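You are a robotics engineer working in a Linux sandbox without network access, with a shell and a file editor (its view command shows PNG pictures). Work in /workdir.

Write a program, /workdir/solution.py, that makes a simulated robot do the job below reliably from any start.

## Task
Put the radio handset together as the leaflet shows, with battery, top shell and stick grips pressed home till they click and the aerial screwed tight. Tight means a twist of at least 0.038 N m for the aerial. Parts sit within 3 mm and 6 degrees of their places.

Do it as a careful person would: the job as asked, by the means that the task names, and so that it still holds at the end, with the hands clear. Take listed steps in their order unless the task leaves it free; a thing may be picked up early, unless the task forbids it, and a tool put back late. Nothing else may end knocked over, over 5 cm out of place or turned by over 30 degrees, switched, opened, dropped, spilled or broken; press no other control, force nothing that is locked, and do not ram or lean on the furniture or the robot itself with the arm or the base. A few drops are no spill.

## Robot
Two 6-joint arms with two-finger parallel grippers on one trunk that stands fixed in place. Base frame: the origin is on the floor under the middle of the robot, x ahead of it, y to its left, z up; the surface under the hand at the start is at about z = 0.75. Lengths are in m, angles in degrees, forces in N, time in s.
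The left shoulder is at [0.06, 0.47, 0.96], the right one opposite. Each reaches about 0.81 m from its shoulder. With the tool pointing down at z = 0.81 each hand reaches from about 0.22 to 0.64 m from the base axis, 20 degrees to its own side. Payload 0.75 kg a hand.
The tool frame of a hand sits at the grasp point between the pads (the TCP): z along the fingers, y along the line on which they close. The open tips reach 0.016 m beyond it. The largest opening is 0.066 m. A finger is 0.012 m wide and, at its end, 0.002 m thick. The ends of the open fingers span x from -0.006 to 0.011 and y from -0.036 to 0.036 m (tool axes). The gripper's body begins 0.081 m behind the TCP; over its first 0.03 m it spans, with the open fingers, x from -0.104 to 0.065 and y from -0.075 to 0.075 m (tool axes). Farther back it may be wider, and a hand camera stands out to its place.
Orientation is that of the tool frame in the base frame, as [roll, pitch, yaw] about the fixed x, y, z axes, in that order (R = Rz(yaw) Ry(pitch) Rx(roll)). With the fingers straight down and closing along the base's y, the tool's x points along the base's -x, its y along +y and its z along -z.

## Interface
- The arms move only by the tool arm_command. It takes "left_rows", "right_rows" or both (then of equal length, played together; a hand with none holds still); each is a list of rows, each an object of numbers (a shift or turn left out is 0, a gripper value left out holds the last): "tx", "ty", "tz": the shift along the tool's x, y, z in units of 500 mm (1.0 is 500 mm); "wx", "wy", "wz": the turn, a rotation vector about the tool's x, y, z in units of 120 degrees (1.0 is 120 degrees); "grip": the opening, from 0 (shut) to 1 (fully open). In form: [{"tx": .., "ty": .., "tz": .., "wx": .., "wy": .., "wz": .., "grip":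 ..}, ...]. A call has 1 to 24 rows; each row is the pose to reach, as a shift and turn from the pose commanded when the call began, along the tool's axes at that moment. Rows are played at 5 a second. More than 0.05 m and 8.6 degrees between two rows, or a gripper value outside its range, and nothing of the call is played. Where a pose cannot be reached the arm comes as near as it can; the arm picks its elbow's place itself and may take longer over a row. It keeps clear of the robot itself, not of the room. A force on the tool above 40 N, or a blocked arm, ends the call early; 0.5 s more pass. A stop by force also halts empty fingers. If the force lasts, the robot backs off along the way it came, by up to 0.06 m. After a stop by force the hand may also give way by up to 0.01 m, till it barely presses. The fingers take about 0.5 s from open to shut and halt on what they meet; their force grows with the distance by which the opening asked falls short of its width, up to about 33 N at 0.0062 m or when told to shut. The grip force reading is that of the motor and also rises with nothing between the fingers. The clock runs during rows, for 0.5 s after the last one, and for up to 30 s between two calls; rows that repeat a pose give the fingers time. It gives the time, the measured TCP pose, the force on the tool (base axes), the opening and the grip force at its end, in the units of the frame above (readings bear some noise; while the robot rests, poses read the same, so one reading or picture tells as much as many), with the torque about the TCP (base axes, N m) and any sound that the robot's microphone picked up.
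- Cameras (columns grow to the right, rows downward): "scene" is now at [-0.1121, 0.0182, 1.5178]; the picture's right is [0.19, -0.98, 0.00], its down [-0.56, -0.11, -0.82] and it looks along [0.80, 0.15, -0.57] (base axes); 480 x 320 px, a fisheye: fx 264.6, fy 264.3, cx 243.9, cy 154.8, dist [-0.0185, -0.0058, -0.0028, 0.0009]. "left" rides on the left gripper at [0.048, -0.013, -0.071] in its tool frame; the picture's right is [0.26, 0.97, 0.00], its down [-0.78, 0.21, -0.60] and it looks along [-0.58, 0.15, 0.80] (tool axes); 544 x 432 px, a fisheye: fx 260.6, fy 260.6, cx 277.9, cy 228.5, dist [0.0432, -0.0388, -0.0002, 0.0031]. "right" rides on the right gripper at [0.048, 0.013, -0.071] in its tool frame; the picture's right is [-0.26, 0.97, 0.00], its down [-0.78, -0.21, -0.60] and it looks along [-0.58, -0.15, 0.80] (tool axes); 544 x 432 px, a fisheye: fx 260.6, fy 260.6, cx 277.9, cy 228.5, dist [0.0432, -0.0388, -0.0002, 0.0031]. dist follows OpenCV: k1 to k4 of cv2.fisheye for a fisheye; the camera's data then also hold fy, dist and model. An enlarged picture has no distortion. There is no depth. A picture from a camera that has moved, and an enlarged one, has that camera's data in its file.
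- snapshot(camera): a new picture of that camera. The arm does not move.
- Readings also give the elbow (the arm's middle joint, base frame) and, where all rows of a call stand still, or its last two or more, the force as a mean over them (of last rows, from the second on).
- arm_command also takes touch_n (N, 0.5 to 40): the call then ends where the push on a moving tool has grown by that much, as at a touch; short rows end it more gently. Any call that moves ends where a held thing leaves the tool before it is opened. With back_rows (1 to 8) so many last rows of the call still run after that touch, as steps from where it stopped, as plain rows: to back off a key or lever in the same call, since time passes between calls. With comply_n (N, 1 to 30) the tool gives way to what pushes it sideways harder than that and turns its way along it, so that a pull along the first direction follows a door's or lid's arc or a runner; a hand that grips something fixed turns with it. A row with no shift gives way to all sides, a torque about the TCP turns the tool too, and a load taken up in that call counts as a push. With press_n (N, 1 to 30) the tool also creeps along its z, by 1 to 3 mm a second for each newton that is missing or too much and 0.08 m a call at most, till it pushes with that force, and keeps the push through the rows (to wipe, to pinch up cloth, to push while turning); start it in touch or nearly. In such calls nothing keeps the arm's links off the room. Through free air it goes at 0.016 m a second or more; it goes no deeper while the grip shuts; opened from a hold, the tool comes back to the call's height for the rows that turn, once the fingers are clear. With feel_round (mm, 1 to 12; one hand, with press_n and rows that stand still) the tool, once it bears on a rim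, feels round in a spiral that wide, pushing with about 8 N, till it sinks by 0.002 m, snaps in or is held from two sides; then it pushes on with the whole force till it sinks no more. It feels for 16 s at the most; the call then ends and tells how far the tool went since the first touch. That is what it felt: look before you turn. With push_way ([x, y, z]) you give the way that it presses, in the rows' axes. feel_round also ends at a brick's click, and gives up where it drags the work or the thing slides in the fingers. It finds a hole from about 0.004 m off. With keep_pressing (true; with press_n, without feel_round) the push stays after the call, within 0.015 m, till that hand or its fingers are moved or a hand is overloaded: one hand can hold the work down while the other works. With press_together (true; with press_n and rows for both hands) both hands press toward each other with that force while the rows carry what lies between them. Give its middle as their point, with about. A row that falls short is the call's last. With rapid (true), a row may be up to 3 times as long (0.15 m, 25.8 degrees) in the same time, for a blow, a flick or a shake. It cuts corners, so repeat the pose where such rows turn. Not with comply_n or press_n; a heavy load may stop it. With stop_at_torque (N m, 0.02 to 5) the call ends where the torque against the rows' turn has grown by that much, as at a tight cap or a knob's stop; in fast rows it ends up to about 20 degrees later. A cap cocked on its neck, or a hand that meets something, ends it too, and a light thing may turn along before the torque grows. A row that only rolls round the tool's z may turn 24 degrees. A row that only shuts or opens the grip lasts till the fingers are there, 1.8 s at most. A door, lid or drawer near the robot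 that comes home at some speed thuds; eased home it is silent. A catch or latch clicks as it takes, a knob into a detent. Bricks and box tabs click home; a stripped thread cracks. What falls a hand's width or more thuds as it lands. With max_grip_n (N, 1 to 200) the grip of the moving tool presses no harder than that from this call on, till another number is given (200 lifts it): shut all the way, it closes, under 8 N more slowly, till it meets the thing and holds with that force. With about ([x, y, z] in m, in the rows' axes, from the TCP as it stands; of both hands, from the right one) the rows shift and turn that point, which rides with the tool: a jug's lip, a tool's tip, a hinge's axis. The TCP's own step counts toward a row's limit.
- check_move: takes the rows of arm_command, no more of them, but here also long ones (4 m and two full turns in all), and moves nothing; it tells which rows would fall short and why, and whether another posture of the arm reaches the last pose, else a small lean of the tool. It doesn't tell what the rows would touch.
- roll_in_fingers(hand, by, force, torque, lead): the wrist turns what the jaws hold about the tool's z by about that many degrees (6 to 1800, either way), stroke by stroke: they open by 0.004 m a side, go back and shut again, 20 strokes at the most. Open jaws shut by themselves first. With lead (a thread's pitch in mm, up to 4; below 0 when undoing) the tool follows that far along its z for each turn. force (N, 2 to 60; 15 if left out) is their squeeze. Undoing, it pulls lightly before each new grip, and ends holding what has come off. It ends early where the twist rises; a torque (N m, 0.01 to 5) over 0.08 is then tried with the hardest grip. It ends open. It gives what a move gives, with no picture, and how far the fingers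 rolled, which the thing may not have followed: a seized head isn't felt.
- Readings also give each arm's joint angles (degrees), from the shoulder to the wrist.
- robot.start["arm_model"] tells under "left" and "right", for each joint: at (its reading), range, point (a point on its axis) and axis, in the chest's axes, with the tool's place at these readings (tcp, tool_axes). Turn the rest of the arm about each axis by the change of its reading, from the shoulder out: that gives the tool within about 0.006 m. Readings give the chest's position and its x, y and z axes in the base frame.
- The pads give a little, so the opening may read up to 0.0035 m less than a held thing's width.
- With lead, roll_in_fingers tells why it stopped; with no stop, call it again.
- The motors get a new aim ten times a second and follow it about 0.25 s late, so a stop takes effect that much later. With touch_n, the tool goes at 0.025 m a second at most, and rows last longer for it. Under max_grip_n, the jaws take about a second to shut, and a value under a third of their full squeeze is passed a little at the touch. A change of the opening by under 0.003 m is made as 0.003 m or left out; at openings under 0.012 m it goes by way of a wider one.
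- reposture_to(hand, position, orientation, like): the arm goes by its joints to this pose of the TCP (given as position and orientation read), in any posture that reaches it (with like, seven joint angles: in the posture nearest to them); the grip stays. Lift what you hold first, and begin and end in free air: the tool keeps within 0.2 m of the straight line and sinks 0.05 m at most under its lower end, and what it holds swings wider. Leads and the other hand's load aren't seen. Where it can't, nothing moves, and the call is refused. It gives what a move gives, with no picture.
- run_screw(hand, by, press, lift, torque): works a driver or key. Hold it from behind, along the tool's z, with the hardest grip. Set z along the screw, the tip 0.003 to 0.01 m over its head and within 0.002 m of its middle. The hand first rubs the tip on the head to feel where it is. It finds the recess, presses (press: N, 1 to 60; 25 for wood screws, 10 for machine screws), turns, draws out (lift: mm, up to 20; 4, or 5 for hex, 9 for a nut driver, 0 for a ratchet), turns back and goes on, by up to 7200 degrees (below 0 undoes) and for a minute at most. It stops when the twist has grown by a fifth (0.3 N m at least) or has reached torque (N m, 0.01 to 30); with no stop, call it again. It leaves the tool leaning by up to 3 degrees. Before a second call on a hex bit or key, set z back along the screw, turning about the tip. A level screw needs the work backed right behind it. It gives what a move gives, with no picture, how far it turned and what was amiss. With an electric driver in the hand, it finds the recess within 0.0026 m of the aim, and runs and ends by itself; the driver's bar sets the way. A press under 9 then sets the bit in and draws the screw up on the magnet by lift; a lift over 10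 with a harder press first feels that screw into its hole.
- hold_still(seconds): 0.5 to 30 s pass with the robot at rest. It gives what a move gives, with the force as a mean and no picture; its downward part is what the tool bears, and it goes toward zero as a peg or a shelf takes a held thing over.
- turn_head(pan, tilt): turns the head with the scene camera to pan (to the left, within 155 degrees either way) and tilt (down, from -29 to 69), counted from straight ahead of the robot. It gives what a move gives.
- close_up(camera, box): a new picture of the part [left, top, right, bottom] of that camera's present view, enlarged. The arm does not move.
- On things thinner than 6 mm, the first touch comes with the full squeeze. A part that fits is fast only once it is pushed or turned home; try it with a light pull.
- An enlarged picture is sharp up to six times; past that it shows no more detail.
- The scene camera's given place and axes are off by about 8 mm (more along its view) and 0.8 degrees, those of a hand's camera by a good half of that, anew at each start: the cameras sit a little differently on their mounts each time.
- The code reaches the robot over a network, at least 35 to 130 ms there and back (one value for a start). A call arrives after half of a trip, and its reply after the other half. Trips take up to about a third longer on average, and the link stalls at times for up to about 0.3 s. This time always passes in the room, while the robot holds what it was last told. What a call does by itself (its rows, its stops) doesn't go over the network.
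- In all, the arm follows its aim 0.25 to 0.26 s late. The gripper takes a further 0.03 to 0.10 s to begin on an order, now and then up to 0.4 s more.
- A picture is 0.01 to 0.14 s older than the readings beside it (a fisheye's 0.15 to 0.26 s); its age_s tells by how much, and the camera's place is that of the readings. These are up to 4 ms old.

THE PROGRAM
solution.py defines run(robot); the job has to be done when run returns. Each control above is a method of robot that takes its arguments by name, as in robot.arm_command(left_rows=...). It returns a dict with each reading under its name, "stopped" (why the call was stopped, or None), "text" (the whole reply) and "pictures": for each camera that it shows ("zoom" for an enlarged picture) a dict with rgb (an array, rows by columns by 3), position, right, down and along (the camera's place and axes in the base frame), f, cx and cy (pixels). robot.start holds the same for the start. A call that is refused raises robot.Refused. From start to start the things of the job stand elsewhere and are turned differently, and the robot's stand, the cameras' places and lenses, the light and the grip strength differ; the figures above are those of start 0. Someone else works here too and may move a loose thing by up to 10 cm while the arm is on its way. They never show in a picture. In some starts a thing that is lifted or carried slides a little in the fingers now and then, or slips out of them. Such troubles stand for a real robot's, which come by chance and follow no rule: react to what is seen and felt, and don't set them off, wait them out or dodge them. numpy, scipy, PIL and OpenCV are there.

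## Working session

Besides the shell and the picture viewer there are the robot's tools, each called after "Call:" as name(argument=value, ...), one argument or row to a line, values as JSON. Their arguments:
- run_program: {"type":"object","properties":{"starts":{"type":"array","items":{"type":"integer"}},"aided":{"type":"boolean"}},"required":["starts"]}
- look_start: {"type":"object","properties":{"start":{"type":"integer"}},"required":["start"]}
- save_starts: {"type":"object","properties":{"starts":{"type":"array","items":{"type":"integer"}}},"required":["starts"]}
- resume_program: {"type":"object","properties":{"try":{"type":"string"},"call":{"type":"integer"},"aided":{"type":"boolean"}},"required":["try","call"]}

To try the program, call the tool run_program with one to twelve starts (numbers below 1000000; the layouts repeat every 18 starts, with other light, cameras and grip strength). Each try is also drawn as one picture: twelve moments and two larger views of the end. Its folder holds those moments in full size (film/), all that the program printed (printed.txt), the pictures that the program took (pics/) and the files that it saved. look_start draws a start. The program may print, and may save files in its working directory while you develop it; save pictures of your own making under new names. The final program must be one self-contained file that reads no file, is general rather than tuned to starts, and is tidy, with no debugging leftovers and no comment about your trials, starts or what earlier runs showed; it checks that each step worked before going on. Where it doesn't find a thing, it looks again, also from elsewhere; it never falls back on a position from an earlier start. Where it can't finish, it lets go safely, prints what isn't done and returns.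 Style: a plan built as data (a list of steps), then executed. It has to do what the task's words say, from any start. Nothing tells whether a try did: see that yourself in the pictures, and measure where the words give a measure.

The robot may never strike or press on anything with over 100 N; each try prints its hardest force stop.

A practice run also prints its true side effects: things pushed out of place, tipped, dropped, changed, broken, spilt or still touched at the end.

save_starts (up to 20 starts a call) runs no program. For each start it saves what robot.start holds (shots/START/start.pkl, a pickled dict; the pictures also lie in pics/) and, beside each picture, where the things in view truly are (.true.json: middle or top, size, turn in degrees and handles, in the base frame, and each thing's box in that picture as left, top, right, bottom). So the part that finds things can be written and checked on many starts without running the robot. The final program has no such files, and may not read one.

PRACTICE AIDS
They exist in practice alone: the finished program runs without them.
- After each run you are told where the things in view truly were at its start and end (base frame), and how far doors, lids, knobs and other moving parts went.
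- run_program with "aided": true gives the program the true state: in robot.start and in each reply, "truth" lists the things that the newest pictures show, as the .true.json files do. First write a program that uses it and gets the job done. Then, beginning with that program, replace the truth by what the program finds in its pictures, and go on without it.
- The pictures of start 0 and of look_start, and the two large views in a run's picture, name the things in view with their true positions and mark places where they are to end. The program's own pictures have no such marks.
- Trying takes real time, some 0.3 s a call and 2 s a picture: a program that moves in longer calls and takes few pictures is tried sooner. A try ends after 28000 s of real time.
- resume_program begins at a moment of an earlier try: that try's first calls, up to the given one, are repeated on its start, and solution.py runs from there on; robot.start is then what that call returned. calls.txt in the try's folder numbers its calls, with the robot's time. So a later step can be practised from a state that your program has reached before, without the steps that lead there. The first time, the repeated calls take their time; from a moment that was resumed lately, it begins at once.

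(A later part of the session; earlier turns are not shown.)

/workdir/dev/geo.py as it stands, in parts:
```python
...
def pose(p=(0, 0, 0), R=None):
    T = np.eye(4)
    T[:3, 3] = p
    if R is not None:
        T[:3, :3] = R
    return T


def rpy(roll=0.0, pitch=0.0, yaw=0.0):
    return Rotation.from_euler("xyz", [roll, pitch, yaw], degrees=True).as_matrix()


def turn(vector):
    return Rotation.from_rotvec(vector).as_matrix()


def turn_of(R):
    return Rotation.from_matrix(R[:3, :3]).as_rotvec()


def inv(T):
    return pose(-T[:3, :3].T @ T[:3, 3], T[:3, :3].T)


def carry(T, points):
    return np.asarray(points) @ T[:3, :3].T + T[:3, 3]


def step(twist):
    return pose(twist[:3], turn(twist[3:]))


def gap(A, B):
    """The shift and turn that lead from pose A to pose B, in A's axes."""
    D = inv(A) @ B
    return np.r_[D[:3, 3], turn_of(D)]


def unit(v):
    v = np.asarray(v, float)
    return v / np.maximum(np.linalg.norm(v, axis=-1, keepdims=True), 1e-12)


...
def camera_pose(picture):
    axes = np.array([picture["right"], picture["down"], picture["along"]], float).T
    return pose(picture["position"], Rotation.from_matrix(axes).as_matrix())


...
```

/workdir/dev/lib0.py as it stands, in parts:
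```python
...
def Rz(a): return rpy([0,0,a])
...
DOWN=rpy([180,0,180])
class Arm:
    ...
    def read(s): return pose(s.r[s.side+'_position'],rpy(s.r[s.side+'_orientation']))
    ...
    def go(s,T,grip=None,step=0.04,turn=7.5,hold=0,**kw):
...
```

```bash
cd /workdir/dev; cat > t5.py <<'E'
from dv import *
d=pickle.load(open('/workdir/runs/009_start1/rec.pkl','rb'))
Ts=pickle.load(open('poses009.pkl','rb'))
T0=pose([0.365,0,0.764])
class Kin:
    def __init__(s,m):
        k=[0,1,3,4,5,6]; s.at=np.radians(m['at'])[k]; s.pt=np.array(m['point'])[k]+[0,0,0.96]; s.ax=unit(np.array(m['axis'])[k])
        s.T=pose(np.array(m['tcp'])+[0,0,0.96],Rotation.from_matrix(np.array(m['tool_axes']).T).as_matrix())
    def fk(s,q):
        T=np.eye(4); pts=[];axs=[]
        for p,a,dq in zip(s.pt,s.ax,q-s.at):
            pts.append(carry(T,p)); axs.append(T[:3,:3]@a); R=turn(a*dq); T=T@pose(p-R@p,R)
        return T@s.T,np.array(pts),np.array(axs)
    def jac(s,q,at=None):
        T,p,a=s.fk(q); at=T[:3,3] if at is None else at
        return np.r_[np.cross(a,at-p).T,a.T]
    def ik(s,T,q):
        for _ in range(20):
            C=s.fk(q)[0]; e=np.r_[T[:3,3]-C[:3,3],turn_of(T[:3,:3]@C[:3,:3].T)]
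            q=q+np.linalg.solve(s.jac(q),e)
        return q
if __name__=='__main__':
  for side in ('left','right'):
    K=Kin(d['start']['arm_model'][side]); rows=[];E=[];prev=None;D=[]
    print(side, 'zero pose', K.fk(np.zeros(6)))
    for r,T in zip(d['rec'],Ts):
        if r['side']!=side: continue
        q=np.radians(r['r'][side+'_joint angles'])[[0,1,3,4,5,6]]
        Tr=pose(r['r'][side+'_position'],rpy(*r['r'][side+'_orientation']))
        F,p,a=K.fk(q); qc=K.ik(r['cmd'],q); q2=K.ik(Tr,q)
        C=camera_pose(r['cam']); Ct=T0@inv(T)@C
        at=Tr[:3,3]+0.04*Tr[:3,2]
        W=Ct@inv(C); e=np.r_[carry(W,at)-at,turn_of(W)]
        dq=np.linalg.solve(K.jac(q2,at),e)
        if r['tag']!='far' or len(E)%4==0: print(r['tag'][:3],'fkerr',(gap(F,Tr)[:3]*1e3).round(1),'q',np.degrees(q2).round(1),'q-cmd',np.degrees(q2-qc).round(2),'true-q',np.degrees(dq).round(2))
        E.append(e)
E
python3 t5.py
```

```text
left zero pose (array([[ 1.    ,  0.0009, -0.0008,  0.1195],
       [-0.0009,  1.    ,  0.0001,  0.4701],
       [ 0.0008, -0.0001,  1.    ,  1.7596],
       [ 0.    ,  0.    ,  0.    ,  1.    ]]), array([[0.06  , 0.47  , 0.912 ],
       [0.06  , 0.47  , 0.96  ],
       [0.1196, 0.4701, 1.26  ],
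       [0.1196, 0.47  , 1.4599],
       [0.1196, 0.47  , 1.5599],
       [0.1195, 0.47  , 1.6646]]), array([[ 0.    ,  0.    , -1.    ],
       [ 0.    ,  1.    ,  0.    ],
       [ 0.    ,  1.    , -0.    ],
       [-0.0001, -0.    , -1.    ],
       [ 0.0001,  1.    , -0.0001],
       [ 0.    , -0.    , -1.    ]]))
far fkerr [-0.1 -0.  -0.5] q [ 37.7  53.6  39.6  27.7  95.9 -81.9] q-cmd [-0.13  1.   -2.17 -0.68  1.31  1.32] true-q [ 1.05 -1.46  2.09 -0.09 -3.33  1.39]
far fkerr [ 0.1 -0.1  0.4] q [ 37.8  39.1  70.6  30.9  72.5 -80.1] q-cmd [-0.16  1.52 -0.81 -0.62  0.1   0.34] true-q [ 1.13 -0.72  0.42 -0.14 -2.6   1.95]
far fkerr [-0.1 -0.1 -0. ] q [ 58.5  31.   78.2  -4.8  60.3 -27.9] q-cmd [-0.21  0.03  0.25 -0.56 -0.   -0.07] true-q [ 1.94  0.73 -1.41 -1.61 -1.5   3.49]
far fkerr [-0.5 -0.2 -0.4] q [ 67.4  24.3  86.1 -17.9  60.2  11.6] q-cmd [-0.03  1.54 -0.39 -0.49  0.19 -0.08] true-q [ 0.71  0.27 -1.16  0.1  -1.29  1.33]
far fkerr [-0.1 -0.3 -0.2] q [49.6 51.3 47.  13.8 85.  12.4] q-cmd [ 0.08  0.65 -0.95 -0.73  0.71  0.65] true-q [ 0.5  -0.45  0.66 -0.39 -2.87  1.24]
far fkerr [-0.5  0.1 -0.6] q [ 65.4  33.3  69.1 -10.2  73.7  49.1] q-cmd [ 0.49  1.22  0.79 -0.84 -0.05  0.45] true-q [ 0.16 -0.28 -0.09  0.2  -1.93  0.91]
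far fkerr [-0.2 -0.2  0.2] q [53.6 38.1 61.9  8.3 75.1 78. ] q-cmd [ 0.08  1.86 -1.12 -0.77  0.51  0.29] true-q [-0.34 -1.06  1.73  0.78 -2.59  0.3 ]
nea fkerr [-0.5 -0.4  0.1] q [ 54.4  42.2  67.8  -0.6  70.4 -34.9] q-cmd [-0.29  0.11 -0.06 -0.6   0.41  0.51] true-q [ 1.    0.32 -0.94 -0.04 -1.63  1.93]
off fkerr [-0.  0. -0.] q [ 53.5  44.   64.5  -0.6  72.  -36.2] q-cmd [ 0.15 -0.05  0.2  -0.61  0.3   0.44] true-q [ 1.02  0.3  -0.94 -0.08 -1.61  1.92]
bac fkerr [0.2 0.5 0.2] q [ 54.4  43.8  67.   -0.7  70.7 -35.5] q-cmd [-0.29  1.64 -0.89 -0.67  0.65 -0.15] true-q [ 1.02  0.37 -1.04 -0.03 -1.58  1.91]
off fkerr [-0.1  0.3 -0.2] q [ 55.8  41.9  70.4  -0.7  69.1 -34.1] q-cmd [-0.25  1.49 -0.73 -0.64  0.65 -0.11] true-q [ 1.02  0.35 -1.01 -0.02 -1.58  1.93]
bac fkerr [ 0.  -0.4 -0.2] q [ 54.7  42.1  68.   -0.7  70.5 -35. ] q-cmd [ 0.06 -0.04  0.07 -0.66  0.5   0.39] true-q [ 1.05  0.34 -0.97 -0.11 -1.63  1.99]
off fkerr [ 0.2  0.1 -0.2] q [ 53.8  41.1  71.9  -0.7  68.5 -36. ] q-cmd [ 0.09  1.44 -0.65 -0.69  0.59  0.35] true-q [ 1.03  0.3  -0.89 -0.04 -1.67  1.94]
bac fkerr [-0.2 -0.5  0.4] q [ 54.5  42.2  68.   -0.7  70.4 -35.4] q-cmd [-0.21  0.02  0.08 -0.67  0.43  0.02] true-q [ 1.01  0.31 -0.88 -0.04 -1.67  1.9 ]
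off fkerr [-0.3  0.1 -0.3] q [ 55.4  44.9  62.8  -0.7  72.9 -34.4] q-cmd [-0.19  0.11 -0.06 -0.65  0.5   0.  ] true-q [ 1.01  0.34 -0.96 -0.06 -1.7   1.92]
bac fkerr [ 0.3  0.1 -0.2] q [ 55.   43.8  66.9  -0.7  70.8 -34.8] q-cmd [ 0.31  1.63 -0.98 -0.65  0.75  0.53] true-q [ 1.06  0.33 -0.94 -0.1  -1.69  2.03]
off fkerr [ 0.2 -0.2  0.4] q [ 54.9  42.8  66.6  -0.7  72.6 -34.9] q-cmd [ 0.22  1.76 -0.33 -0.63  0.47  0.43] true-q [ 1.1   0.31 -0.91 -0.2  -1.7   2.1 ]
bac fkerr [-0.3 -0.5 -0. ] q [ 54.9  42.8  66.9  -0.7  70.8 -34.9] q-cmd [ 0.2   0.68 -1.02 -0.69  0.75  0.43] true-q [ 1.01  0.36 -1.05 -0.07 -1.59  1.93]
off fkerr [ 0.1 -0.2  0.4] q [ 54.8  43.3  68.2  -0.7  68.6 -35. ] q-cmd [ 0.13 -0.08 -0.52 -0.62  0.56  0.36] true-q [ 1.06  0.32 -0.98 -0.09 -1.65  1.99]
bac fkerr [-0.  -0.1  0.3] q [ 54.8  43.2  68.3  -0.7  70.1 -35. ] q-cmd [ 0.13  1.06  0.37 -0.63  0.11  0.36] true-q [ 1.1   0.25 -0.8  -0.14 -1.79  2.08]
right zero pose (array([[ 1.    , -0.0008, -0.001 ,  0.1196],
       [ 0.0008,  1.    , -0.0001, -0.47  ],
       [ 0.001 ,  0.0001,  1.    ,  1.7598],
       [ 0.    ,  0.    ,  0.    ,  1.    ]]), array([[ 0.06  , -0.47  ,  0.9119],
       [ 0.06  , -0.47  ,  0.96  ],
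       [ 0.1195, -0.47  ,  1.26  ],
       [ 0.1196, -0.47  ,  1.4601],
       [ 0.1196, -0.47  ,  1.5601],
       [ 0.1196, -0.4701,  1.6648]]), array([[ 0.    ,  0.    ,  1.    ],
       [-0.0001,  1.    ,  0.    ],
       [-0.0001,  1.    , -0.    ],
       [-0.0001, -0.0001,  1.    ],
       [-0.0001,  1.    ,  0.0001],
       [-0.0001, -0.0001,  1.    ]]))
far fkerr [ 0.2 -0.2 -0.3] q [56.2 42.7 46.7  4.5 87.6 94.9] q-cmd [-0.24 -0.01 -0.42 -0.04  0.56 -0.42] true-q [-0.31  0.1  -1.43 -0.27  2.97  2.01]
far fkerr [-0.2  0.  -0.3] q [50.5 33.6 74.5 14.9 63.7 52.1] q-cmd [ 0.01 -0.66  0.91  0.17 -0.2  -0.06] true-q [-0.33 -0.45 -0.14 -0.87  1.99  2.02]
far fkerr [-0.4 -0.3 -0.1] q [ 62.4  14.7 111.8 -17.1  23.8  44.1] q-cmd [ 0.28  0.78 -0.58 -0.7   0.27  0.75] true-q [-0.62 -0.56 -0.31  0.68  2.01  0.36]
far fkerr [-0.2  0.2  0. ] q [ 66.   25.5  98.2 -28.5  37.1  31.9] q-cmd [-0.29  1.1  -0.77  0.22  0.49 -0.52] true-q [-0.55 -0.54 -0.66  0.17  1.93  0.71]
far fkerr [-0.1 -0.3 -0.2] q [ 47.   39.   72.   21.5  63.2 -46.9] q-cmd [-0.14 -0.24  0.08  0.07  0.26 -0.07] true-q [-0.53  1.13 -3.01 -0.93  3.23  2.24]
far fkerr [-0.3 -0.  -0.3] q [ 59.3  35.4  71.7  -6.5  65.2 -45.8] q-cmd [-0.25  1.2  -0.8  -0.23  0.2  -0.01] true-q [-0.37  1.06 -3.29 -0.34  3.27  1.46]
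far fkerr [0.  0.1 0.2] q [ 59.3  44.8  52.3  -5.6  82.4 -68.8] q-cmd [-0.08 -0.54  0.78  0.07 -0.45  0.23] true-q [-0.3   2.57 -6.03 -0.28  4.68  1.55]
nea fkerr [-0.4 -0.1 -0.3] q [ 54.3  41.9  68.3   0.   69.8 -35.7] q-cmd [-0.31 -0.3   0.45  0.06 -0.24 -0.33] true-q [-0.43  1.25 -3.58 -0.68  3.56  1.75]
off fkerr [-0.4 -0.1 -0.7] q [ 53.4  43.6  64.6   0.   71.7 -36.6] q-cmd [ 0.09 -0.44  0.35  0.06  0.01  0.07] true-q [-0.4   1.37 -3.81 -0.67  3.68  1.77]
bac fkerr [ 0.1 -0.4  0.2] q [ 54.3  43.2  67.4   0.   70.1 -35.9] q-cmd [-0.4   1.09 -0.5   0.03  0.05 -0.51] true-q [-0.39  1.24 -3.57 -0.69  3.55  1.79]
off fkerr [-0.1 -0.  -0.4] q [ 55.7  41.5  70.7   0.   68.5 -34.6] q-cmd [-0.31  1.08 -0.47  0.05  0.03 -0.53] true-q [-0.45  1.02 -3.19 -0.7   3.35  1.7 ]
bac fkerr [ 0.3 -0.1  0.4] q [ 54.7  41.6  68.6  -0.1  69.7 -35.3] q-cmd [ 0.03 -0.58  0.79 -0.03 -0.34  0.04] true-q [-0.43  1.22 -3.54 -0.67  3.56  1.72]
off fkerr [-0.2  0.1 -0. ] q [ 55.2  44.1  63.9  -0.   72.1 -34.9] q-cmd [-0.35 -0.79  1.08 -0.   -0.29 -0.45] true-q [-0.41  1.33 -3.74 -0.67  3.61  1.78]
bac fkerr [ 0.1 -0.3  0.3] q [ 55.   43.4  67.2  -0.   70.2 -35.1] q-cmd [ 0.33  1.24 -0.68 -0.02  0.16  0.24] true-q [-0.4   1.25 -3.63 -0.67  3.62  1.77]
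off fkerr [ 0.1 -0.3 -0.3] q [ 53.9  40.9  71.9   0.   67.9 -36.3] q-cmd [ 0.18  1.21 -0.62  0.03  0.05  0.07] true-q [-0.42  1.22 -3.48 -0.64  3.55  1.78]
bac fkerr [-0.1 -0.1 -0.3] q [ 54.3  41.7  68.2  -0.   70.  -35.8] q-cmd [-0.34 -0.44  0.35 -0.02 -0.05 -0.44] true-q [-0.42  1.2  -3.5  -0.67  3.52  1.73]
off fkerr [0.  0.  0.5] q [ 54.3  41.6  67.1   0.   72.1 -35.9] q-cmd [-0.36  0.59  0.24  0.06 -0.05 -0.48] true-q [-0.42  1.32 -3.66 -0.67  3.6   1.76]
bac fkerr [ 0.1 -0.   0. ] q [ 54.3  41.8  67.1   0.1  70.4 -35.9] q-cmd [-0.39 -0.34 -0.79  0.09  0.32 -0.51] true-q [-0.39  1.28 -3.63 -0.7   3.56  1.78]
off fkerr [-0.1  0.1 -0.2] q [ 54.3  42.8  68.3  -0.   68.1 -35.8] q-cmd [-0.33 -0.51 -0.39  0.    0.04 -0.43] true-q [-0.42  1.19 -3.55 -0.68  3.56  1.75]
bac fkerr [-0.4 -0.1 -0.2] q [ 54.3  42.8  68.1   0.   69.9 -35.8] q-cmd [-0.35  0.65  0.29  0.06 -0.16 -0.37] true-q [-0.41  1.26 -3.59 -0.69  3.55  1.76]
```

```bash
cd /workdir/dev; cat > t6.py <<'E'
from t5 import *
from scipy.optimize import least_squares
def grav(K,q):
    T,p,a=K.fk(q); g=np.array([0,0,-9.81])
    # rough point masses: upper arm, forearm, wrist, hand
    ms=[(1.0,(p[1]+p[2])/2,1),(0.9,(p[2]+p[3])/2,2),(0.5,p[4],3),(0.8,carry(T,[0.0,0,-0.11]),5),(0.12,carry(T,[0.05,0,-0.08]),5)]
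    return np.array([sum(m*np.cross(c-p[j],g)@a[j] for m,c,l in ms if l>=j) for j in range(6)])
def data(side,d,Ts,T0):
    K=Kin(d['start']['arm_model'][side]); D=[]
    for r,T in zip(d['rec'],Ts):
        if r['side']!=side: continue
        q=np.radians(r['r'][side+'_joint angles'])[[0,1,3,4,5,6]]
        Tr=pose(r['r'][side+'_position'],rpy(*r['r'][side+'_orientation']))
        C=camera_pose(r['cam']); Ct=T0@inv(T)@C; q2=K.ik(Tr,q); qc=K.ik(r['cmd'],q)
        D.append((q2,inv(K.fk(q2)[0])@C,Ct,grav(K,q2),q2-qc))
    return K,D
if __name__=='__main__':
  for side in ('left','right'):
    K,D=data(side,d,Ts,T0)
    print(side,'mount',D[0][1][:3,3],'grav',D[0][3])
    for use in ('oc','ocb','ocg','ocgb','ocgbs','ocgbsf'):
        def res(x,pri=True):
            o,c,b,g,s,f=x.reshape(6,6); out=[]
            for q,M,Ct,G,fr in D:
                C=step(b)@K.fk(q+o+g*G+s*np.sin(q)+f*np.clip(fr/0.005,-1,1))[0]@M@step(c)
                e=gap(Ct@pose([0,-0.04,0.15]),C@pose([0,-0.04,0.15])); out.append(e/np.array([3e-4]*3+[2e-3]*3))
            if not pri: return np.array(out)*np.array([.3]*3+[.115]*3)
            sd=np.array([[0.03]*6,[0.005]*3+[0.01]*3,[0.005]*3+[0.01]*3,[0.01]*6,[0.01]*6,[0.01]*6])*np.array([1 if k in use else 1e-4 for k in 'ocbgsf'])[:,None]
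            return np.r_[np.ravel(out),x/sd.ravel()]
        r=least_squares(res,np.zeros(36),x_scale=1e-3,max_nfev=8); e=res(r.x,False); X=r.x.reshape(6,6)
        print(use,'rms mm/deg',e.std(0).round(2))
        if use in('oc','ocg','ocgbsf'):
            print('   off',np.degrees(X[0]).round(2),'cam',(X[1,:3]*1e3).round(1),np.degrees(X[1,3:]).round(2),'base',(X[2,:3]*1e3).round(1),np.degrees(X[2,3:]).round(2))
            print('   g',np.degrees(X[3]).round(2),'s',np.degrees(X[4]).round(2),'f',np.degrees(X[5]).round(2))
E
python3 t6.py
```

```text
left mount [ 0.0492 -0.0129 -0.0709] grav [ 0.     12.5712  4.917  -0.3381 -0.1294 -0.0124]
oc rms mm/deg [0.78 0.78 0.69 0.21 0.2  0.21]
   off [ 0.78 -0.63  0.97 -0.04 -2.48  1.83] cam [-0.2  4.8  2.8] [-0.11  0.06  0.26] base [-0.  0. -0.] [-0. -0.  0.]
   g [-0.  0.  0.  0. -0.  0.] s [ 0.  0. -0. -0.  0.  0.] f [-0. -0.  0. -0.  0. -0.]
ocb rms mm/deg [0.38 0.25 0.5  0.14 0.16 0.13]
ocg rms mm/deg [0.59 0.48 0.63 0.24 0.2  0.18]
   off [ 0.77 -1.3   0.66 -0.01 -2.38  1.66] cam [-0.3  4.   4.1] [-0.12  0.16  0.17] base [-0.  0. -0.] [-0. -0.  0.]
   g [-0.    0.04  0.08  1.05 -0.5   0.12] s [ 0.  0. -0. -0.  0.  0.] f [-0. -0.  0.  0.  0. -0.]
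ocgb rms mm/deg [0.38 0.25 0.48 0.14 0.16 0.13]
ocgbs rms mm/deg [0.38 0.22 0.48 0.14 0.16 0.13]
ocgbsf rms mm/deg [0.38 0.21 0.45 0.14 0.16 0.13]
   off [ 0.39  0.08  0.19 -0.01 -1.73  0.91] cam [0.  5.9 3.7] [0.1  0.19 0.01] base [-5.1 -1.1 -1.3] [-0.07  0.06  0.49]
   g [-0.   -0.01 -0.05 -0.13 -0.19 -0.12] s [ 0.27 -0.05 -0.24 -0.24 -0.34 -0.05] f [-0.02 -0.01  0.02  0.06  0.08  0.  ]
right mount [ 0.046   0.0112 -0.0712] grav [ 0.     11.954   5.112  -0.1253  0.0493 -0.0026]
oc rms mm/deg [0.65 0.72 0.38 0.16 0.15 0.12]
   off [ 0.1   0.75 -1.33 -0.75  1.76  1.23] cam [-4.8  5.4 -3.5] [ 0.01 -0.54  0.91] base [ 0.  0. -0.] [-0.  0.  0.]
   g [ 0. -0. -0. -0.  0. -0.] s [-0. -0.  0.  0. -0. -0.] f [ 0.  0. -0.  0.  0.  0.]
ocb rms mm/deg [0.22 0.2  0.15 0.12 0.1  0.08]
ocg rms mm/deg [0.5  0.36 0.28 0.19 0.15 0.12]
   off [ 0.1   1.45 -1.33 -0.8   1.77  1.47] cam [-4.9  5.7 -4. ] [-0.01 -0.37  0.77] base [0. 0. 0.] [-0.  0.  0.]
   g [-0.   -0.05 -0.02 -0.44  0.46 -0.13] s [-0. -0.  0.  0. -0. -0.] f [ 0.  0.  0.  0. -0.  0.]
ocgb rms mm/deg [0.22 0.2  0.16 0.12 0.1  0.08]
ocgbs rms mm/deg [0.22 0.2  0.16 0.12 0.1  0.08]
ocgbsf rms mm/deg [0.21 0.19 0.16 0.12 0.1  0.08]
   off [ 0.51 -0.42 -0.44 -0.98  1.73  2.13] cam [-5.1  4.2 -3.1] [-0.14 -0.18  0.25] base [-2.9  0.9 -1.2] [-0.16  0.51 -0.24]
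   g [ 0.   -0.02  0.06  0.23 -0.05 -0.  ] s [-0.06  0.15  0.03  0.02 -0.18 -0.03] f [ 0.    0.01  0.01 -0.02  0.01  0.  ]
```

```bash
cd /workdir/dev; cat > t7.py <<'E'
from t5 import *
import matplotlib
E
python3 -c "import matplotlib" ; cat > t7.py <<'E'
from t5 import *
for side in ('left','right'):
    K=Kin(d['start']['arm_model'][side]); X=[];Y=[]
    for r in d['rec']:
        if r['side']!=side: continue
        q=np.radians(r['r'][side+'_joint angles'])[[0,1,3,4,5,6]]
        Tr=pose(r['r'][side+'_position'],rpy(*r['r'][side+'_orientation']))
        qc=K.ik(r['cmd'],q); q2=K.ik(Tr,q)
        X.append(q2-qc); Y.append(K.jac(q2).T@np.r_[r['r'][side+'_wrist_force'],r['r'][side+'_ft_torque']])
    X=np.array(X);Y=np.array(Y)
    for j in range(6):
        for nm,sl in (('all',slice(None)),('near',slice(26,None))):
            a,b=np.polyfit(X[sl,j],Y[sl,j],1); print(side,j,nm,'kp %.1f off %.2f res %.3f'%(a,b,np.std(Y[sl,j]-a*X[sl,j]-b)),'tau range',Y[sl,j].min().round(2),Y[sl,j].max().round(2),end=' | ')
        print()
    print(Y[26:].round(2))
E
python3 t7.py
```

```text
left 0 all kp 30.7 off 0.11 res 0.696 tau range -1.36 1.74 | left 0 near kp 72.2 off 0.05 res 0.223 tau range -0.35 0.7 | 
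left 1 all kp -17.1 off 0.95 res 1.133 tau range -2.48 3.09 | left 1 near kp -11.6 off 0.63 res 1.043 tau range -1.27 2.16 | 
left 2 all kp 171.6 off 1.49 res 3.126 tau range -4.42 4.84 | left 2 near kp 353.7 off 2.28 res 1.760 tau range -4.06 4.38 | 
left 3 all kp -9.0 off -0.10 res 0.196 tau range -0.37 0.33 | left 3 near kp 13.5 off 0.24 res 0.156 tau range -0.14 0.33 | 
left 4 all kp -59.7 off 0.58 res 2.656 tau range -3.48 3.88 | left 4 near kp -447.1 off 3.93 res 2.075 tau range -3.1 3.04 | 
left 5 all kp 9.5 off -0.03 res 0.062 tau range -0.13 0.18 | left 5 near kp 21.5 off -0.06 res 0.036 tau range -0.12 0.14 | 
[[-0.2   0.52  2.87  0.09  2.17  0.14]
 [-0.22  1.5   4.38  0.06  3.02  0.11]
 [-0.29 -0.53 -4.06 -0.12 -3.09 -0.07]
 [-0.26  0.12 -3.65 -0.14 -2.94 -0.08]
 [ 0.26  1.02  3.95  0.21  2.8   0.07]
 [-0.12 -0.07 -3.91  0.07 -3.09  0.12]
 [-0.21  1.25  4.11 -0.08  2.79 -0.12]
 [-0.35  1.42  4.28 -0.13  3.04 -0.1 ]
 [ 0.5  -0.48 -4.04  0.24 -3.1   0.1 ]
 [ 0.17  2.16  0.1   0.14 -0.98  0.1 ]
 [ 0.7  -1.27 -2.45  0.31 -1.41  0.08]
 [ 0.54 -1.   -0.05  0.33  0.45  0.12]
 [ 0.16  1.57  0.21  0.13 -0.59  0.12]]
right 0 all kp 48.2 off -0.04 res 0.618 tau range -1.74 1.24 | right 0 near kp 43.4 off 0.07 res 0.255 tau range -0.82 0.45 | 
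right 1 all kp -39.0 off 0.93 res 1.049 tau range -2.13 2.75 | right 1 near kp -16.6 off 0.58 res 1.494 tau range -2.13 2.75 | 
right 2 all kp 294.8 off 0.78 res 2.428 tau range -4.51 5.11 | right 2 near kp 337.4 off 0.53 res 1.621 tau range -4.4 4.52 | 
right 3 all kp -3.0 off -0.01 res 0.216 tau range -0.45 0.45 | right 3 near kp -68.0 off 0.04 res 0.166 tau range -0.33 0.31 | 
right 4 all kp -226.2 off 0.64 res 2.601 tau range -3.62 4.07 | right 4 near kp -541.1 off -0.07 res 2.052 tau range -3.45 3.2 | 
right 5 all kp 11.7 off 0.02 res 0.062 tau range -0.14 0.19 | right 5 near kp 20.9 off 0.08 res 0.037 tau range -0.13 0.16 | 
[[-0.23  1.47  4.02 -0.1   2.62 -0.09]
 [ 0.45  1.53  4.52  0.31  3.14  0.16]
 [ 0.01 -0.55 -4.4   0.01 -3.4  -0.08]
 [-0.26 -0.47 -4.26 -0.07 -3.18 -0.07]
 [ 0.23  1.34  4.43  0.23  3.03  0.12]
 [-0.2   1.36  4.47 -0.11  3.2  -0.09]
 [ 0.19 -0.37 -4.37  0.19 -3.45  0.13]
 [ 0.03 -0.34 -4.23  0.13 -3.23  0.12]
 [-0.41  1.82  4.5  -0.18  2.93 -0.13]
 [-0.07  2.26  2.86 -0.01  1.31 -0.06]
 [-0.82 -1.92 -1.26 -0.33 -0.12 -0.09]
 [-0.15 -2.13 -1.85 -0.06 -0.52 -0.06]
 [ 0.25  2.75  3.04  0.04  1.24 -0.11]]Traceback (most recent call last):
  File "<string>", line 1, in <module>
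    import matplotlib
ModuleNotFoundError: No module named 'matplotlib'
```

```bash
cd /workdir/dev; cat > t7.py <<'E'
from t5 import *
for side in ('left','right'):
    K=Kin(d['start']['arm_model'][side]); A=[];B=[];A2=[];B2=[]
    for r in d['rec']:
        if r['side']!=side: continue
        q=np.radians(r['r'][side+'_joint angles'])[[0,1,3,4,5,6]]
        Tr=pose(r['r'][side+'_position'],rpy(*r['r'][side+'_orientation']))
        qc=K.ik(r['cmd'],q); q2=K.ik(Tr,q)
        M=np.linalg.inv(K.jac(q2).T)
        A.append(np.c_[M[:3]*(q2-qc),M[:3]]); B.append(r['r'][side+'_wrist_force'])
        A2.append(np.c_[M[3:]*(q2-qc),M[3:]]); B2.append(r['r'][side+'_ft_torque'])
    for a,b in ((A,B),(A2,B2)):
      for sl in (slice(None),slice(26,None)):
        a_=np.concatenate(a[sl]); b_=np.concatenate(b[sl]); x=np.linalg.lstsq(a_,b_,rcond=1e-6)[0]
        print(side,x.round(2),'res',np.std(a_@x-b_).round(3),'of',np.std(b_).round(2))
E
python3 t7.py
```

```text
left [ 142.37  232.89   25.12  485.11  -21.32 -143.46    3.22   -3.95   -0.62    1.41   -0.93   -3.03] res 4.195 of 8.31
left [  68.43  157.45  133.55   -3.11 -177.28   35.14  316.45   16.7    19.25 -111.32   16.3  -316.66] res 2.144 of 7.59
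left [-2.15  2.8   0.58 -5.88  4.91  7.29 -0.08 -0.71 -0.02 -0.08  0.24 -0.03] res 0.068 of 0.1
left [-19.15   2.79   7.71  27.84   1.41  17.55   2.25  -9.12  -3.48   1.15   1.11  -0.04] res 0.038 of 0.1
right [  57.43  161.08  105.36 -101.14 -203.29   14.3     2.26   -1.13   -0.24   -2.88   -0.54   -2.51] res 3.899 of 8.61
right [  -86.47   123.42   134.75 35560.94  -114.98   150.77   668.22   -13.09   -12.64  -245.43   -12.98  -667.91] res 2.449 of 8.07
right [-1.71 -2.96  6.82 -4.89 -5.32  8.04  0.09 -0.53 -0.04  0.05  0.2   0.01] res 0.07 of 0.1
right [-40.65  -0.9    7.09  -6.66  -1.41  20.43  -2.28  -5.75  -2.5   -0.73   0.49   0.08] res 0.034 of 0.09
```

```bash
cd /workdir/dev; cat > kin0.py <<'E'
J6=[0,1,3,4,5,6]
class Kin:
    def __init__(s,m):
        k=J6; s.at=np.radians(m['at'])[k]; s.pt=np.array(m['point'])[k]+[0,0,0.96]; s.ax=unit(np.array(m['axis'])[k])
        s.T=pose(np.array(m['tcp'])+[0,0,0.96],Rotation.from_matrix(np.array(m['tool_axes']).T).as_matrix())
    def fk(s,q):
        T=np.eye(4); pts=[];axs=[]
        for p,a,dq in zip(s.pt,s.ax,q-s.at):
            pts.append(carry(T,p)); axs.append(T[:3,:3]@a); R=turn(a*dq); T=T@pose(p-R@p,R)
        return T@s.T,np.array(pts),np.array(axs)
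    def jac(s,q,at=None):
        T,p,a=s.fk(q); at=T[:3,3] if at is None else at
        return np.r_[np.cross(a,at-p).T,a.T]
    def ik(s,T,q):
        for _ in range(20):
            C=s.fk(q)[0]; e=np.r_[T[:3,3]-C[:3,3],turn_of(T[:3,:3]@C[:3,:3].T)]
            q=q+np.linalg.solve(s.jac(q),e)
        return q
E
cat > e1.py <<'E'
from scipy.spatial.transform import Rotation
def unit(v): return v/np.linalg.norm(v,axis=-1,keepdims=True)
def turn(v): return Rotation.from_rotvec(v).as_matrix()
def turn_of(R): return Rotation.from_matrix(R).as_rotvec()
def carry(T,p): return np.asarray(p)@T[:3,:3].T+T[:3,3]
LOG=[]
def run(robot):
    L=Arm(robot,'left'); R=Arm(robot,'right'); K=Kin(robot.start['arm_model']['left'])
    def q(): return np.radians(L.r['left_joint angles'])[J6]
    def log(tag,pr=True):
        qc=K.ik(L.cmd,q()); qr=K.ik(L.read(),q())
        LOG.append((tag,qc,q(),qr,L.cmd.copy(),L.read(),L.r['left_wrist_force']))
        if pr: print(tag,'t',L.r['time'],'q',np.degrees(qr).round(2),'q-c',np.degrees(qr-qc).round(2),'p',(L.read()[:3,3]*1e3).round(1),'c',(L.cmd[:3,3]*1e3).round(1),'F',L.r['left_wrist_force'],L.r['stopped'] or '')
    R.go(pose([0.30,-0.3,1.0],DOWN))
    T=pose([0.31,0.09,0.83],Rz(-90)@DOWN)
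    L.go(T,hold=2,grip=0); log('go')
    q0=K.ik(T,q())
    for a in list(np.arange(0,1.6,0.15))+list(np.arange(1.5,-1.6,-0.3)):
        L.go(K.fk(q0+np.radians(a)*np.array([1,1,-1,1,1,1]))[0]); log('ramp %.2f'%a)
    robot.hold_still(seconds=3); L.r=robot.hold_still(seconds=0.5); log('still')
    L.go(T); log('back')
    L.go(pose([0.31,0.09,0.80],T[:3,:3])); log('down')
    L.go(pose([0.31,0.09,0.75],T[:3,:3]),touch_n=4,step=0.005); log('touch'); print(L.r['text'][:200])
    L.cmd=L.read()
    L.go(L.cmd); log('zero')
    for i in range(8):
        L.go(L.cmd@pose([0,0,0.005],np.eye(3))); log('push')
    for i in range(4):
        L.go(L.cmd@pose([0,0,-0.015],np.eye(3))); log('up')
    L.go(L.cmd@pose([0,0,-0.03],np.eye(3))); log('up')
    L.go(L.cmd@pose([0,0,0.03],np.eye(3))); log('down')
    L.go(L.cmd@pose([0,0,0.02],np.eye(3))); log('down')
    L.go(L.cmd,hold=15,press_n=15); log('press'); print(L.r['text'])
    L.go(L.cmd); log('zero')
    L.go(L.cmd@pose([0,0,-0.03],np.eye(3))); log('up')
    L.go(L.cmd@pose([0,0,-0.04],np.eye(3))); log('up')
    L.go(L.cmd@pose([0,0,0.03],np.eye(3))); log('down')
    pickle.dump(LOG,open('log.pkl','wb'))
E
cd ..; cat dev/lib0.py dev/kin0.py dev/e1.py > solution.py
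```

```text
(no output)
```

Call:
run_program(
  starts=[1],
)

```text
start 1: the program ran to its end; ended at 49 s after 50 calls; force stops 1, the hardest at 40 N; side effects: none; picture: runs/010_start1/film.png
truly, at the start (base frame, m): circuit board middle [0.4, 0.17, 0.786], turned -90.0 degrees; lamp button middle [0.501, 0.084, 0.756], turned 88.0 degrees; block battery middle [0.305, 0.21, 0.773], turned 31.0 degrees; top shell middle [0.407, -0.226, 0.771], turned -75.0 degrees; stick grip middle [0.245, 0.173, 0.773], turned -68.0 degrees; stick grip middle [0.269, -0.134, 0.773], turned -164.0 degrees; aerial middle [0.325, -0.222, 0.822], turned -90.0 degrees; lower shell middle [0.365, 0.0, 0.781], turned -90.0 degrees; handset job board middle [0.355, 0.0, 0.761], turned -90.0 degrees; radio handset leaflet middle [0.612, 0.369, 0.883], turned -91.0 degrees; artificial plant middle [0.583, -0.066, 0.781], turned -129.0 degrees; plush flower middle [0.592, -0.199, 0.768]; striped plush pig middle [0.684, -0.201, 0.776]; plush puppy middle [0.74, -0.069, 0.768]
truly, at the end (base frame, m): circuit board middle [0.4, 0.17, 0.786], turned -90.0 degrees; lamp button middle [0.501, 0.084, 0.756], turned 88.0 degrees; block battery middle [0.305, 0.21, 0.773], turned 31.0 degrees; top shell middle [0.407, -0.226, 0.771], turned -75.0 degrees; stick grip middle [0.245, 0.173, 0.773], turned -68.0 degrees; stick grip middle [0.269, -0.134, 0.773], turned -164.0 degrees; aerial middle [0.325, -0.222, 0.822], turned -90.0 degrees; handset job board middle [0.355, 0.0, 0.761], turned -90.0 degrees; lower shell middle [0.365, 0.0, 0.781], turned -90.0 degrees; artificial plant middle [0.583, -0.066, 0.781], turned -129.0 degrees; plush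 flower middle [0.592, -0.199, 0.768]; radio handset leaflet middle [0.612, 0.369, 0.883], turned -91.0 degrees
-c [-0.21 -2.67 -0.34  0.14  2.71 -0.03] p [316.9  89.9 807.6] c [315.5  89.5 784.9] F [0.6, -2.8, -5.1] 
up t 40.4 q [ 56.28  30.75  92.9   -0.97  55.75 -33.22] q-c [-0.24 -2.65 -0.1   0.1   2.67 -0.03] p [315.7  91.9 821.4] c [315.3  89.5 799.9] F [1.8, -0.2, -6.4] 
up t 41.1 q [ 56.33  27.71  91.85  -0.99  59.93 -33.13] q-c [-0.25 -2.44 -0.2   0.03  2.65  0.1 ] p [314.8  93.  850.2] c [314.7  89.5 829.9] F [-1.4, 0.0, -5.9] 
down t 41.9 q [ 56.31  29.09  92.47  -0.97  56.04 -33.19] q-c [-0.21 -4.31 -0.54  0.1   2.96 -0.  ] p [318.6  87.2 836.6] c [315.3  89.5 799.9] F [-0.1, -1.1, 4.2] 
down t 42.7 q [ 56.3   31.34  93.04  -0.93  53.14 -33.17] q-c [-0.19 -4.41 -0.28  0.18  2.72 -0.02] p [319.2  86.1 816.3] c [315.6  89.5 779.9] F [1.4, -1.6, 3.5] 
press t 46.4 q [ 56.32  35.73  93.41  -1.14  48.19 -33.15] q-c [-0.17 -0.02  0.09 -0.03 -2.23  0.  ] p [320.7  84.2 779.9] c [315.6  89.5 779.9] F [-4.0, 5.4, 17.2] 
time: 46.4
left_position: [0.3207, 0.0842, 0.7799]
left_orientation: [177.8, 1.8, 89.8]
left_wrist_force: [-4.0, 5.4, 17.2]
left_mean force: [-2.31, 3.43, 12.27]
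left_ft_torque: [0.24, 0.05, 0.03]
left_width: 0.0006
left_grip_force: 1.6
left_joint angles: [56.3, 35.7, 0.0, 93.4, -1.1, 48.2, -33.2]
left_elbow: [0.184, 0.2841, 1.1689]
right_position: [0.2984, -0.3017, 0.9991]
right_orientation: [179.3, 0.0, 179.8]
right_wrist_force: [0.6, -0.2, 0.4]
right_mean force: [0.9, 1.04, 0.29]
right_ft_torque: [-0.03, 0.03, -0.06]
right_width: 0.0659
right_grip_force: 0.1
right_joint angles: [34.8, -11.5, 0.0, 114.5, 0.6, 76.7, 34.8]
right_elbow: [0.0591, -0.4708, 1.2659]
left joints allow a turn about the tool's z of: [140.0, -200.0]
chest position: [-0.0002, 0.0003, 0.96]
chest axes: [[1.0, 0.0, 0.0003], [0.0, 1.0, -0.0001], [-0.0003, 0.0001, 1.0]]
head pan, tilt: [-2.1, 68.8]
stops so far: 1, the hardest at 40 N
zero t 47.2 q [ 56.32  35.73  93.41  -1.14  48.19 -33.15] q-c [-0.17 -0.02  0.09 -0.03 -2.23  0.  ] p [320.7  84.2 779.9] c [315.6  89.5 779.9] F [-3.3, 5.5, 17.1] 
up t 47.9 q [ 56.31  34.68  93.4   -0.99  51.1  -33.21] q-c [-0.23  2.4   0.65  0.06 -3.35 -0.01] p [316.7  89.8 788.1] c [315.1  89.5 809.9] F [2.1, -3.5, -5.4] 
up t 48.7 q [ 56.31  29.93  92.92  -0.96  56.55 -33.21] q-c [-0.3   1.76  1.82  0.03 -3.66  0.04] p [315.   92.6 827.8] c [314.4  89.5 849.9] F [0.7, 0.9, -5.6] 
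down t 49.5 q [ 56.33  31.82  92.9   -0.97  53.03 -33.22] q-c [-0.22  0.62  0.46  0.07 -2.83 -0.01] p [319.1  85.9 813.1] c [314.9  89.5 819.9] F [-0.3, -0.1, 2.9]
```

```bash
cd /workdir; cat runs/010_start1/printed.txt | grep -v -e '^right' -e '^chest' -e '^head' | sed 's/  */ /g' | cut -c1-210
```

```text
go t 5.1 q [ 56.33 29.74 92.69 -0.61 58. -32.89] q-c [-0.34 -0.22 0.33 -0.58 0.28 0.47] p [312.3 94.6 830.3] c [310. 90. 830.] F [-5.0, 8.5, 1.9] 
ramp 0.00 t 5.9 q [ 56.33 29.78 92.63 -0.61 58.03 -32.89] q-c [-0.34 -0.18 0.27 -0.58 0.31 0.47] p [312.4 94.4 830.3] c [310. 90. 830.] F [-5.1, 8.2, 1.4] 
ramp 0.15 t 6.6 q [ 56.36 29.85 92.62 -0.61 57.97 -32.86] q-c [-0.47 -0.27 0.41 -0.73 0.1 0.34] p [312.3 94.2 829.8] c [308.7 89. 829.5] F [-4.6, 9.0, 1.5] 
ramp 0.30 t 7.4 q [ 56.43 30.13 92.3 -0.48 58.2 -32.86] q-c [-0.54 -0.14 0.24 -0.75 0.19 0.19] p [311.8 93.2 829. ] c [307.3 88.1 828.9] F [-5.0, 9.5, 1.6] 
ramp 0.45 t 8.2 q [ 56.71 30.32 92.2 -0.44 58.25 -32.71] q-c [-0.42 -0.09 0.29 -0.86 0.08 0.2 ] p [309.9 91.9 827.9] c [306. 87.1 828.4] F [-4.8, 9.6, 0.6] 
ramp 0.60 t 8.9 q [ 56.89 30.35 92.17 -0.34 58.31 -32.58] q-c [-0.38 -0.21 0.41 -0.91 -0.01 0.18] p [308.4 91. 827.8] c [304.7 86.2 827.9] F [-5.2, 9.0, 1.2] 
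ramp 0.75 t 9.7 q [ 57.03 30.68 91.74 -0.2 58.6 -32.51] q-c [-0.39 -0.04 0.13 -0.92 0.13 0.1 ] p [307.6 89.4 827.1] c [303.3 85.2 827.4] F [-5.4, 9.9, 1.0] 
ramp 0.90 t 10.4 q [ 57.18 30.83 91.55 -0.26 58.72 -32.33] q-c [-0.39 -0.03 0.09 -1.13 0.1 0.13] p [307. 88.5 826.7] c [302. 84.3 826.8] F [-4.8, 9.0, 1.7] 
ramp 1.05 t 11.2 q [ 57.24 31.08 91.24 0.28 59.18 -32.24] q-c [-0.48 0.07 -0.07 -0.74 0.41 0.06] p [305.1 87.6 826.1] c [300.6 83.4 826.3] F [-4.7, 9.4, 1.7] 
ramp 1.20 t 12.0 q [ 57.52 31.18 91.16 0.28 59.17 -32.07] q-c [-0.35 0.01 -0. -0.89 0.25 0.09] p [303.4 86.1 825.7] c [299.3 82.4 825.8] F [-4.5, 8.4, 1.9] 
ramp 1.35 t 12.7 q [ 57.61 31.2 91.12 0.38 59.24 -32.03] q-c [-0.41 -0.12 0.11 -0.93 0.17 -0.02] p [302.5 85.6 825.7] c [297.9 81.5 825.3] F [-4.1, 7.8, 1.6] 
ramp 1.50 t 13.5 q [ 57.79 31.28 91.13 0.33 59.23 -31.82] q-c [-0.38 -0.18 0.27 -1.14 0.01 0.04] p [301.3 85.1 825. ] c [296.6 80.6 824.8] F [-4.8, 8.9, 1.8] 
ramp 1.50 t 14.2 q [ 57.83 31.31 91.12 0.33 59.21 -31.78] q-c [-0.35 -0.15 0.26 -1.14 -0.01 0.08] p [301.1 84.9 824.8] c [296.6 80.6 824.8] F [-2.9, 6.8, 0.5] 
ramp 1.20 t 15.0 q [ 57.84 31.33 91.09 0.33 59.22 -31.78] q-c [-0.04 0.16 -0.07 -0.84 0.3 0.38] p [301.1 84.8 824.8] c [299.3 82.4 825.8] F [-3.7, 4.2, 0.6] 
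ramp 0.90 t 15.8 q [ 57.75 31.32 91.1 0.38 58.78 -31.89] q-c [ 0.17 0.46 -0.36 -0.49 0.16 0.57] p [302.4 83.8 824.8] c [302. 84.3 826.8] F [0.9, -3.9, -0.6] 
ramp 0.60 t 16.5 q [ 57.58 31.35 91.03 -0.12 58.9 -32. ] q-c [ 0.31 0.79 -0.73 -0.69 0.59 0.76] p [304.7 85.4 824.8] c [304.7 86.2 827.9] F [2.7, -5.0, -1.2] 
ramp 0.30 t 17.3 q [ 57.26 31.4 91.66 -0.49 58.16 -32.32] q-c [ 0.29 1.13 -0.4 -0.76 0.14 0.74] p [307. 88.6 821.7] c [307.3 88.1 828.9] F [5.7, -9.6, -3.3] 
ramp -0.00 t 18.0 q [ 57.05 31.31 91.83 -0.83 58.13 -32.65] q-c [ 0.38 1.34 -0.53 -0.8 0.42 0.71] p [308.8 90.7 821.7] c [310. 90. 830.] F [5.9, -10.0, -3.6] 
ramp -0.30 t 18.8 q [ 56.67 31.05 92.02 -0.85 57.84 -33.02] q-c [ 0.3 1.39 -0.64 -0.51 0.42 0.63] p [311.6 92. 822.9] c [312.6 91.9 831.1] F [6.5, -11.2, -3.5] 
ramp -0.60 t 19.6 q [ 56.29 30.81 92.15 -1.15 57.77 -33.24] q-c [ 0.22 1.45 -0.81 -0.52 0.65 0.72] p [314.8 94.2 824.2] c [315.2 93.9 832.1] F [6.1, -9.9, -4.0] 
ramp -0.90 t 20.3 q [ 56.04 30.38 92.62 -1.52 57.28 -33.69] q-c [ 0.27 1.31 -0.64 -0.59 0.46 0.57] p [317.2 96.1 825.6] c [317.8 95.9 833.2] F [7.2, -10.0, -3.8] 
ramp -1.20 t 21.1 q [ 55.67 30.02 92.94 -1.85 57.01 -33.88] q-c [ 0.19 1.25 -0.62 -0.62 0.49 0.68] p [320.3 98.5 827.1] c [320.4 97.8 834.2] F [5.8, -10.5, -4.0] 
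ramp -1.50 t 22.0 q [ 55.38 29.79 93.11 -2.08 56.81 -34.34] q-c [ 0.21 1.32 -0.75 -0.55 0.59 0.51] p [322.8 100. 828.2] c [323. 99.8 835.3] F [5.8, -10.2, -3.0] 
still t 26.6 q [ 55.34 29.47 93.59 -2.14 56.35 -34.64] q-c [ 0.16 1.01 -0.27 -0.61 0.14 0.22] p [322.8 100.9 828.6] c [323. 99.8 835.3] F [5.6, -9.4, -3.7] 
back t 27.4 q [ 56.39 29.69 92.79 -1.02 57.73 -33.31] q-c [-0.28 -0.28 0.43 -0.98 0.01 0.04] p [313.1 94.6 830.3] c [310. 90. 830.] F [-6.0, 7.7, 1.8] 
down t 28.1 q [ 56.44 33.15 92.84 -0.99 53.78 -33.23] q-c [-0.24 -0.03 -0.56 -0.96 0.31 0.13] p [315.3 90.3 802.6] c [310. 90. 800.] F [-0.7, 1.6, 1.9] 
touch t 30.2 q [ 56.49 35.75 93.32 -1.11 50.42 -33.16] q-c [-0.19 -3.49 -0.54 -1.08 3.47 0.19] p [315.6 89.5 779.9] c [310. 90. 750.] F [0.8, -1.6, 0.8] stopped in row 8 (left hand): the force on the tool chang
time: 30.2
left_position: [0.3156, 0.0895, 0.7799]
left_orientation: [179.0, 0.0, 89.7]
left_wrist_force: [0.8, -1.6, 0.8]
left_ft_torque: [-0.1, 0.03, -0.06]
left_width: 0.0
left_grip_force: 24.5
lef
zero t 31.0 q [ 56.51 35.79 93.24 -1.18 50.54 -33.09] q-c [ 0.02 0.04 -0.08 -0.07 0.12 0.07] p [315.6 89.5 779.9] c [315.6 89.5 779.9] F [1.5, -1.2, 1.1] 
push t 31.7 q [ 56.5 35.78 93.28 -1.3 50.09 -33.02] q-c [ 0.03 -0.57 -0.08 -0.18 0.32 0.13] p [316.6 88.6 779.8] c [315.7 89.5 774.9] F [0.0, -0.3, 4.4] 
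push t 32.5 q [ 56.48 35.78 93.26 -1.23 50.03 -33.09] q-c [ 0.01 -1.19 -0.13 -0.09 0.9 0.06] p [316.8 88.3 779.9] c [315.8 89.5 769.9] F [-3.6, 5.3, 11.4] 
push t 33.2 q [ 56.46 35.77 93.26 -1.19 49.82 -33.13] q-c [-0. -1.82 -0.14 -0.05 1.32 0.01] p [317.3 87.7 780. ] c [315.9 89.5 764.9] F [-4.1, 6.4, 19.3] 
push t 34.1 q [ 56.51 35.79 93.24 -1.27 49.55 -33.02] q-c [ 0.06 -2.44 -0.15 -0.12 1.68 0.11] p [317.7 86.7 780. ] c [315.9 89.5 759.9] F [-6.5, 8.0, 24.8] 
push t 34.9 q [ 56.48 35.8 93.19 -1.24 49.36 -33.06] q-c [ 0.04 -3.06 -0.17 -0.07 2.1 0.06] p [318.3 86. 780.1] c [316. 89.5 754.9] F [-12.4, 15.7, 30.9] 
push t 35.8 q [ 56.29 35.82 93.09 -1.13 49.14 -33.11] q-c [-0.14 -3.69 -0.24 0.05 2.49 0. ] p [320.1 85.5 780.4] c [316.1 89.5 749.9] F [0.1, 0.1, -0.4] stopped in row 1 (left hand): the force on the tool passe
push t 36.6 q [ 56.3 35.85 93.08 -1.03 48.81 -33.06] q-c [-0.12 -4.31 -0.19 0.16 2.75 0.05] p [320.4 84.4 780.2] c [316.2 89.5 744.9] F [-0.2, 1.9, 4.5] 
push t 37.4 q [ 56.33 35.83 93.12 -1.14 48.74 -32.95] q-c [-0.08 -4.99 -0.08 0.06 3.27 0.14] p [320.5 84.4 780.2] c [316.3 89.5 739.9] F [-4.7, 9.0, 11.8] 
up t 38.1 q [ 56.3 35.91 93.02 -1.05 49.76 -33.07] q-c [-0.14 -2.95 -0.35 0.11 2.5 0.05] p [318.8 87. 779.9] c [316. 89.5 754.9] F [-0.1, -1.1, -3.1] 
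up t 38.9 q [ 56.28 34.49 92.99 -1.06 51.79 -33.12] q-c [-0.19 -2.48 -0.39 0.08 2.65 0.03] p [317.6 89.3 791.3] c [315.8 89.5 769.9] F [1.4, -3.2, -5.5] 
up t 39.6 q [ 56.29 32.48 92.93 -0.96 53.78 -33.2 ] q-c [-0.21 -2.67 -0.34 0.14 2.71 -0.03] p [316.9 89.9 807.6] c [315.5 89.5 784.9] F [0.6, -2.8, -5.1] 
up t 40.4 q [ 56.28 30.75 92.9 -0.97 55.75 -33.22] q-c [-0.24 -2.65 -0.1 0.1 2.67 -0.03] p [315.7 91.9 821.4] c [315.3 89.5 799.9] F [1.8, -0.2, -6.4] 
up t 41.1 q [ 56.33 27.71 91.85 -0.99 59.93 -33.13] q-c [-0.25 -2.44 -0.2 0.03 2.65 0.1 ] p [314.8 93. 850.2] c [314.7 89.5 829.9] F [-1.4, 0.0, -5.9] 
down t 41.9 q [ 56.31 29.09 92.47 -0.97 56.04 -33.19] q-c [-0.21 -4.31 -0.54 0.1 2.96 -0. ] p [318.6 87.2 836.6] c [315.3 89.5 799.9] F [-0.1, -1.1, 4.2] 
down t 42.7 q [ 56.3 31.34 93.04 -0.93 53.14 -33.17] q-c [-0.19 -4.41 -0.28 0.18 2.72 -0.02] p [319.2 86.1 816.3] c [315.6 89.5 779.9] F [1.4, -1.6, 3.5] 
press t 46.4 q [ 56.32 35.73 93.41 -1.14 48.19 -33.15] q-c [-0.17 -0.02 0.09 -0.03 -2.23 0. ] p [320.7 84.2 779.9] c [315.6 89.5 779.9] F [-4.0, 5.4, 17.2] 
time: 46.4
left_position: [0.3207, 0.0842, 0.7799]
left_orientation: [177.8, 1.8, 89.8]
left_wrist_force: [-4.0, 5.4, 17.2]
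left_mean force: [-2.31, 3.43, 12.27]
left_ft_torque: [0.24, 0.05, 0.03]
left_width: 0.0006
left_grip_force: 1.6
left_joint angles: [56.3, 35.7, 0.0, 93.4, -1.1, 48.2, -33.2]
left_elbow: [0.184, 0.2841, 1.1689]
left joints allow a turn about the tool's z of: [140.0, -200.0]
stops so far: 1, the hardest at 40 N
zero t 47.2 q [ 56.32 35.73 93.41 -1.14 48.19 -33.15] q-c [-0.17 -0.02 0.09 -0.03 -2.23 0. ] p [320.7 84.2 779.9] c [315.6 89.5 779.9] F [-3.3, 5.5, 17.1] 
up t 47.9 q [ 56.31 34.68 93.4 -0.99 51.1 -33.21] q-c [-0.23 2.4 0.65 0.06 -3.35 -0.01] p [316.7 89.8 788.1] c [315.1 89.5 809.9] F [2.1, -3.5, -5.4] 
up t 48.7 q [ 56.31 29.93 92.92 -0.96 56.55 -33.21] q-c [-0.3 1.76 1.82 0.03 -3.66 0.04] p [315. 92.6 827.8] c [314.4 89.5 849.9] F [0.7, 0.9, -5.6] 
down t 49.5 q [ 56.33 31.82 92.9 -0.97 53.03 -33.22] q-c [-0.22 0.62 0.46 0.07 -2.83 -0.01] p [319.1 85.9 813.1] c [314.9 89.5 819.9] F [-0.3, -0.1, 2.9] 
```

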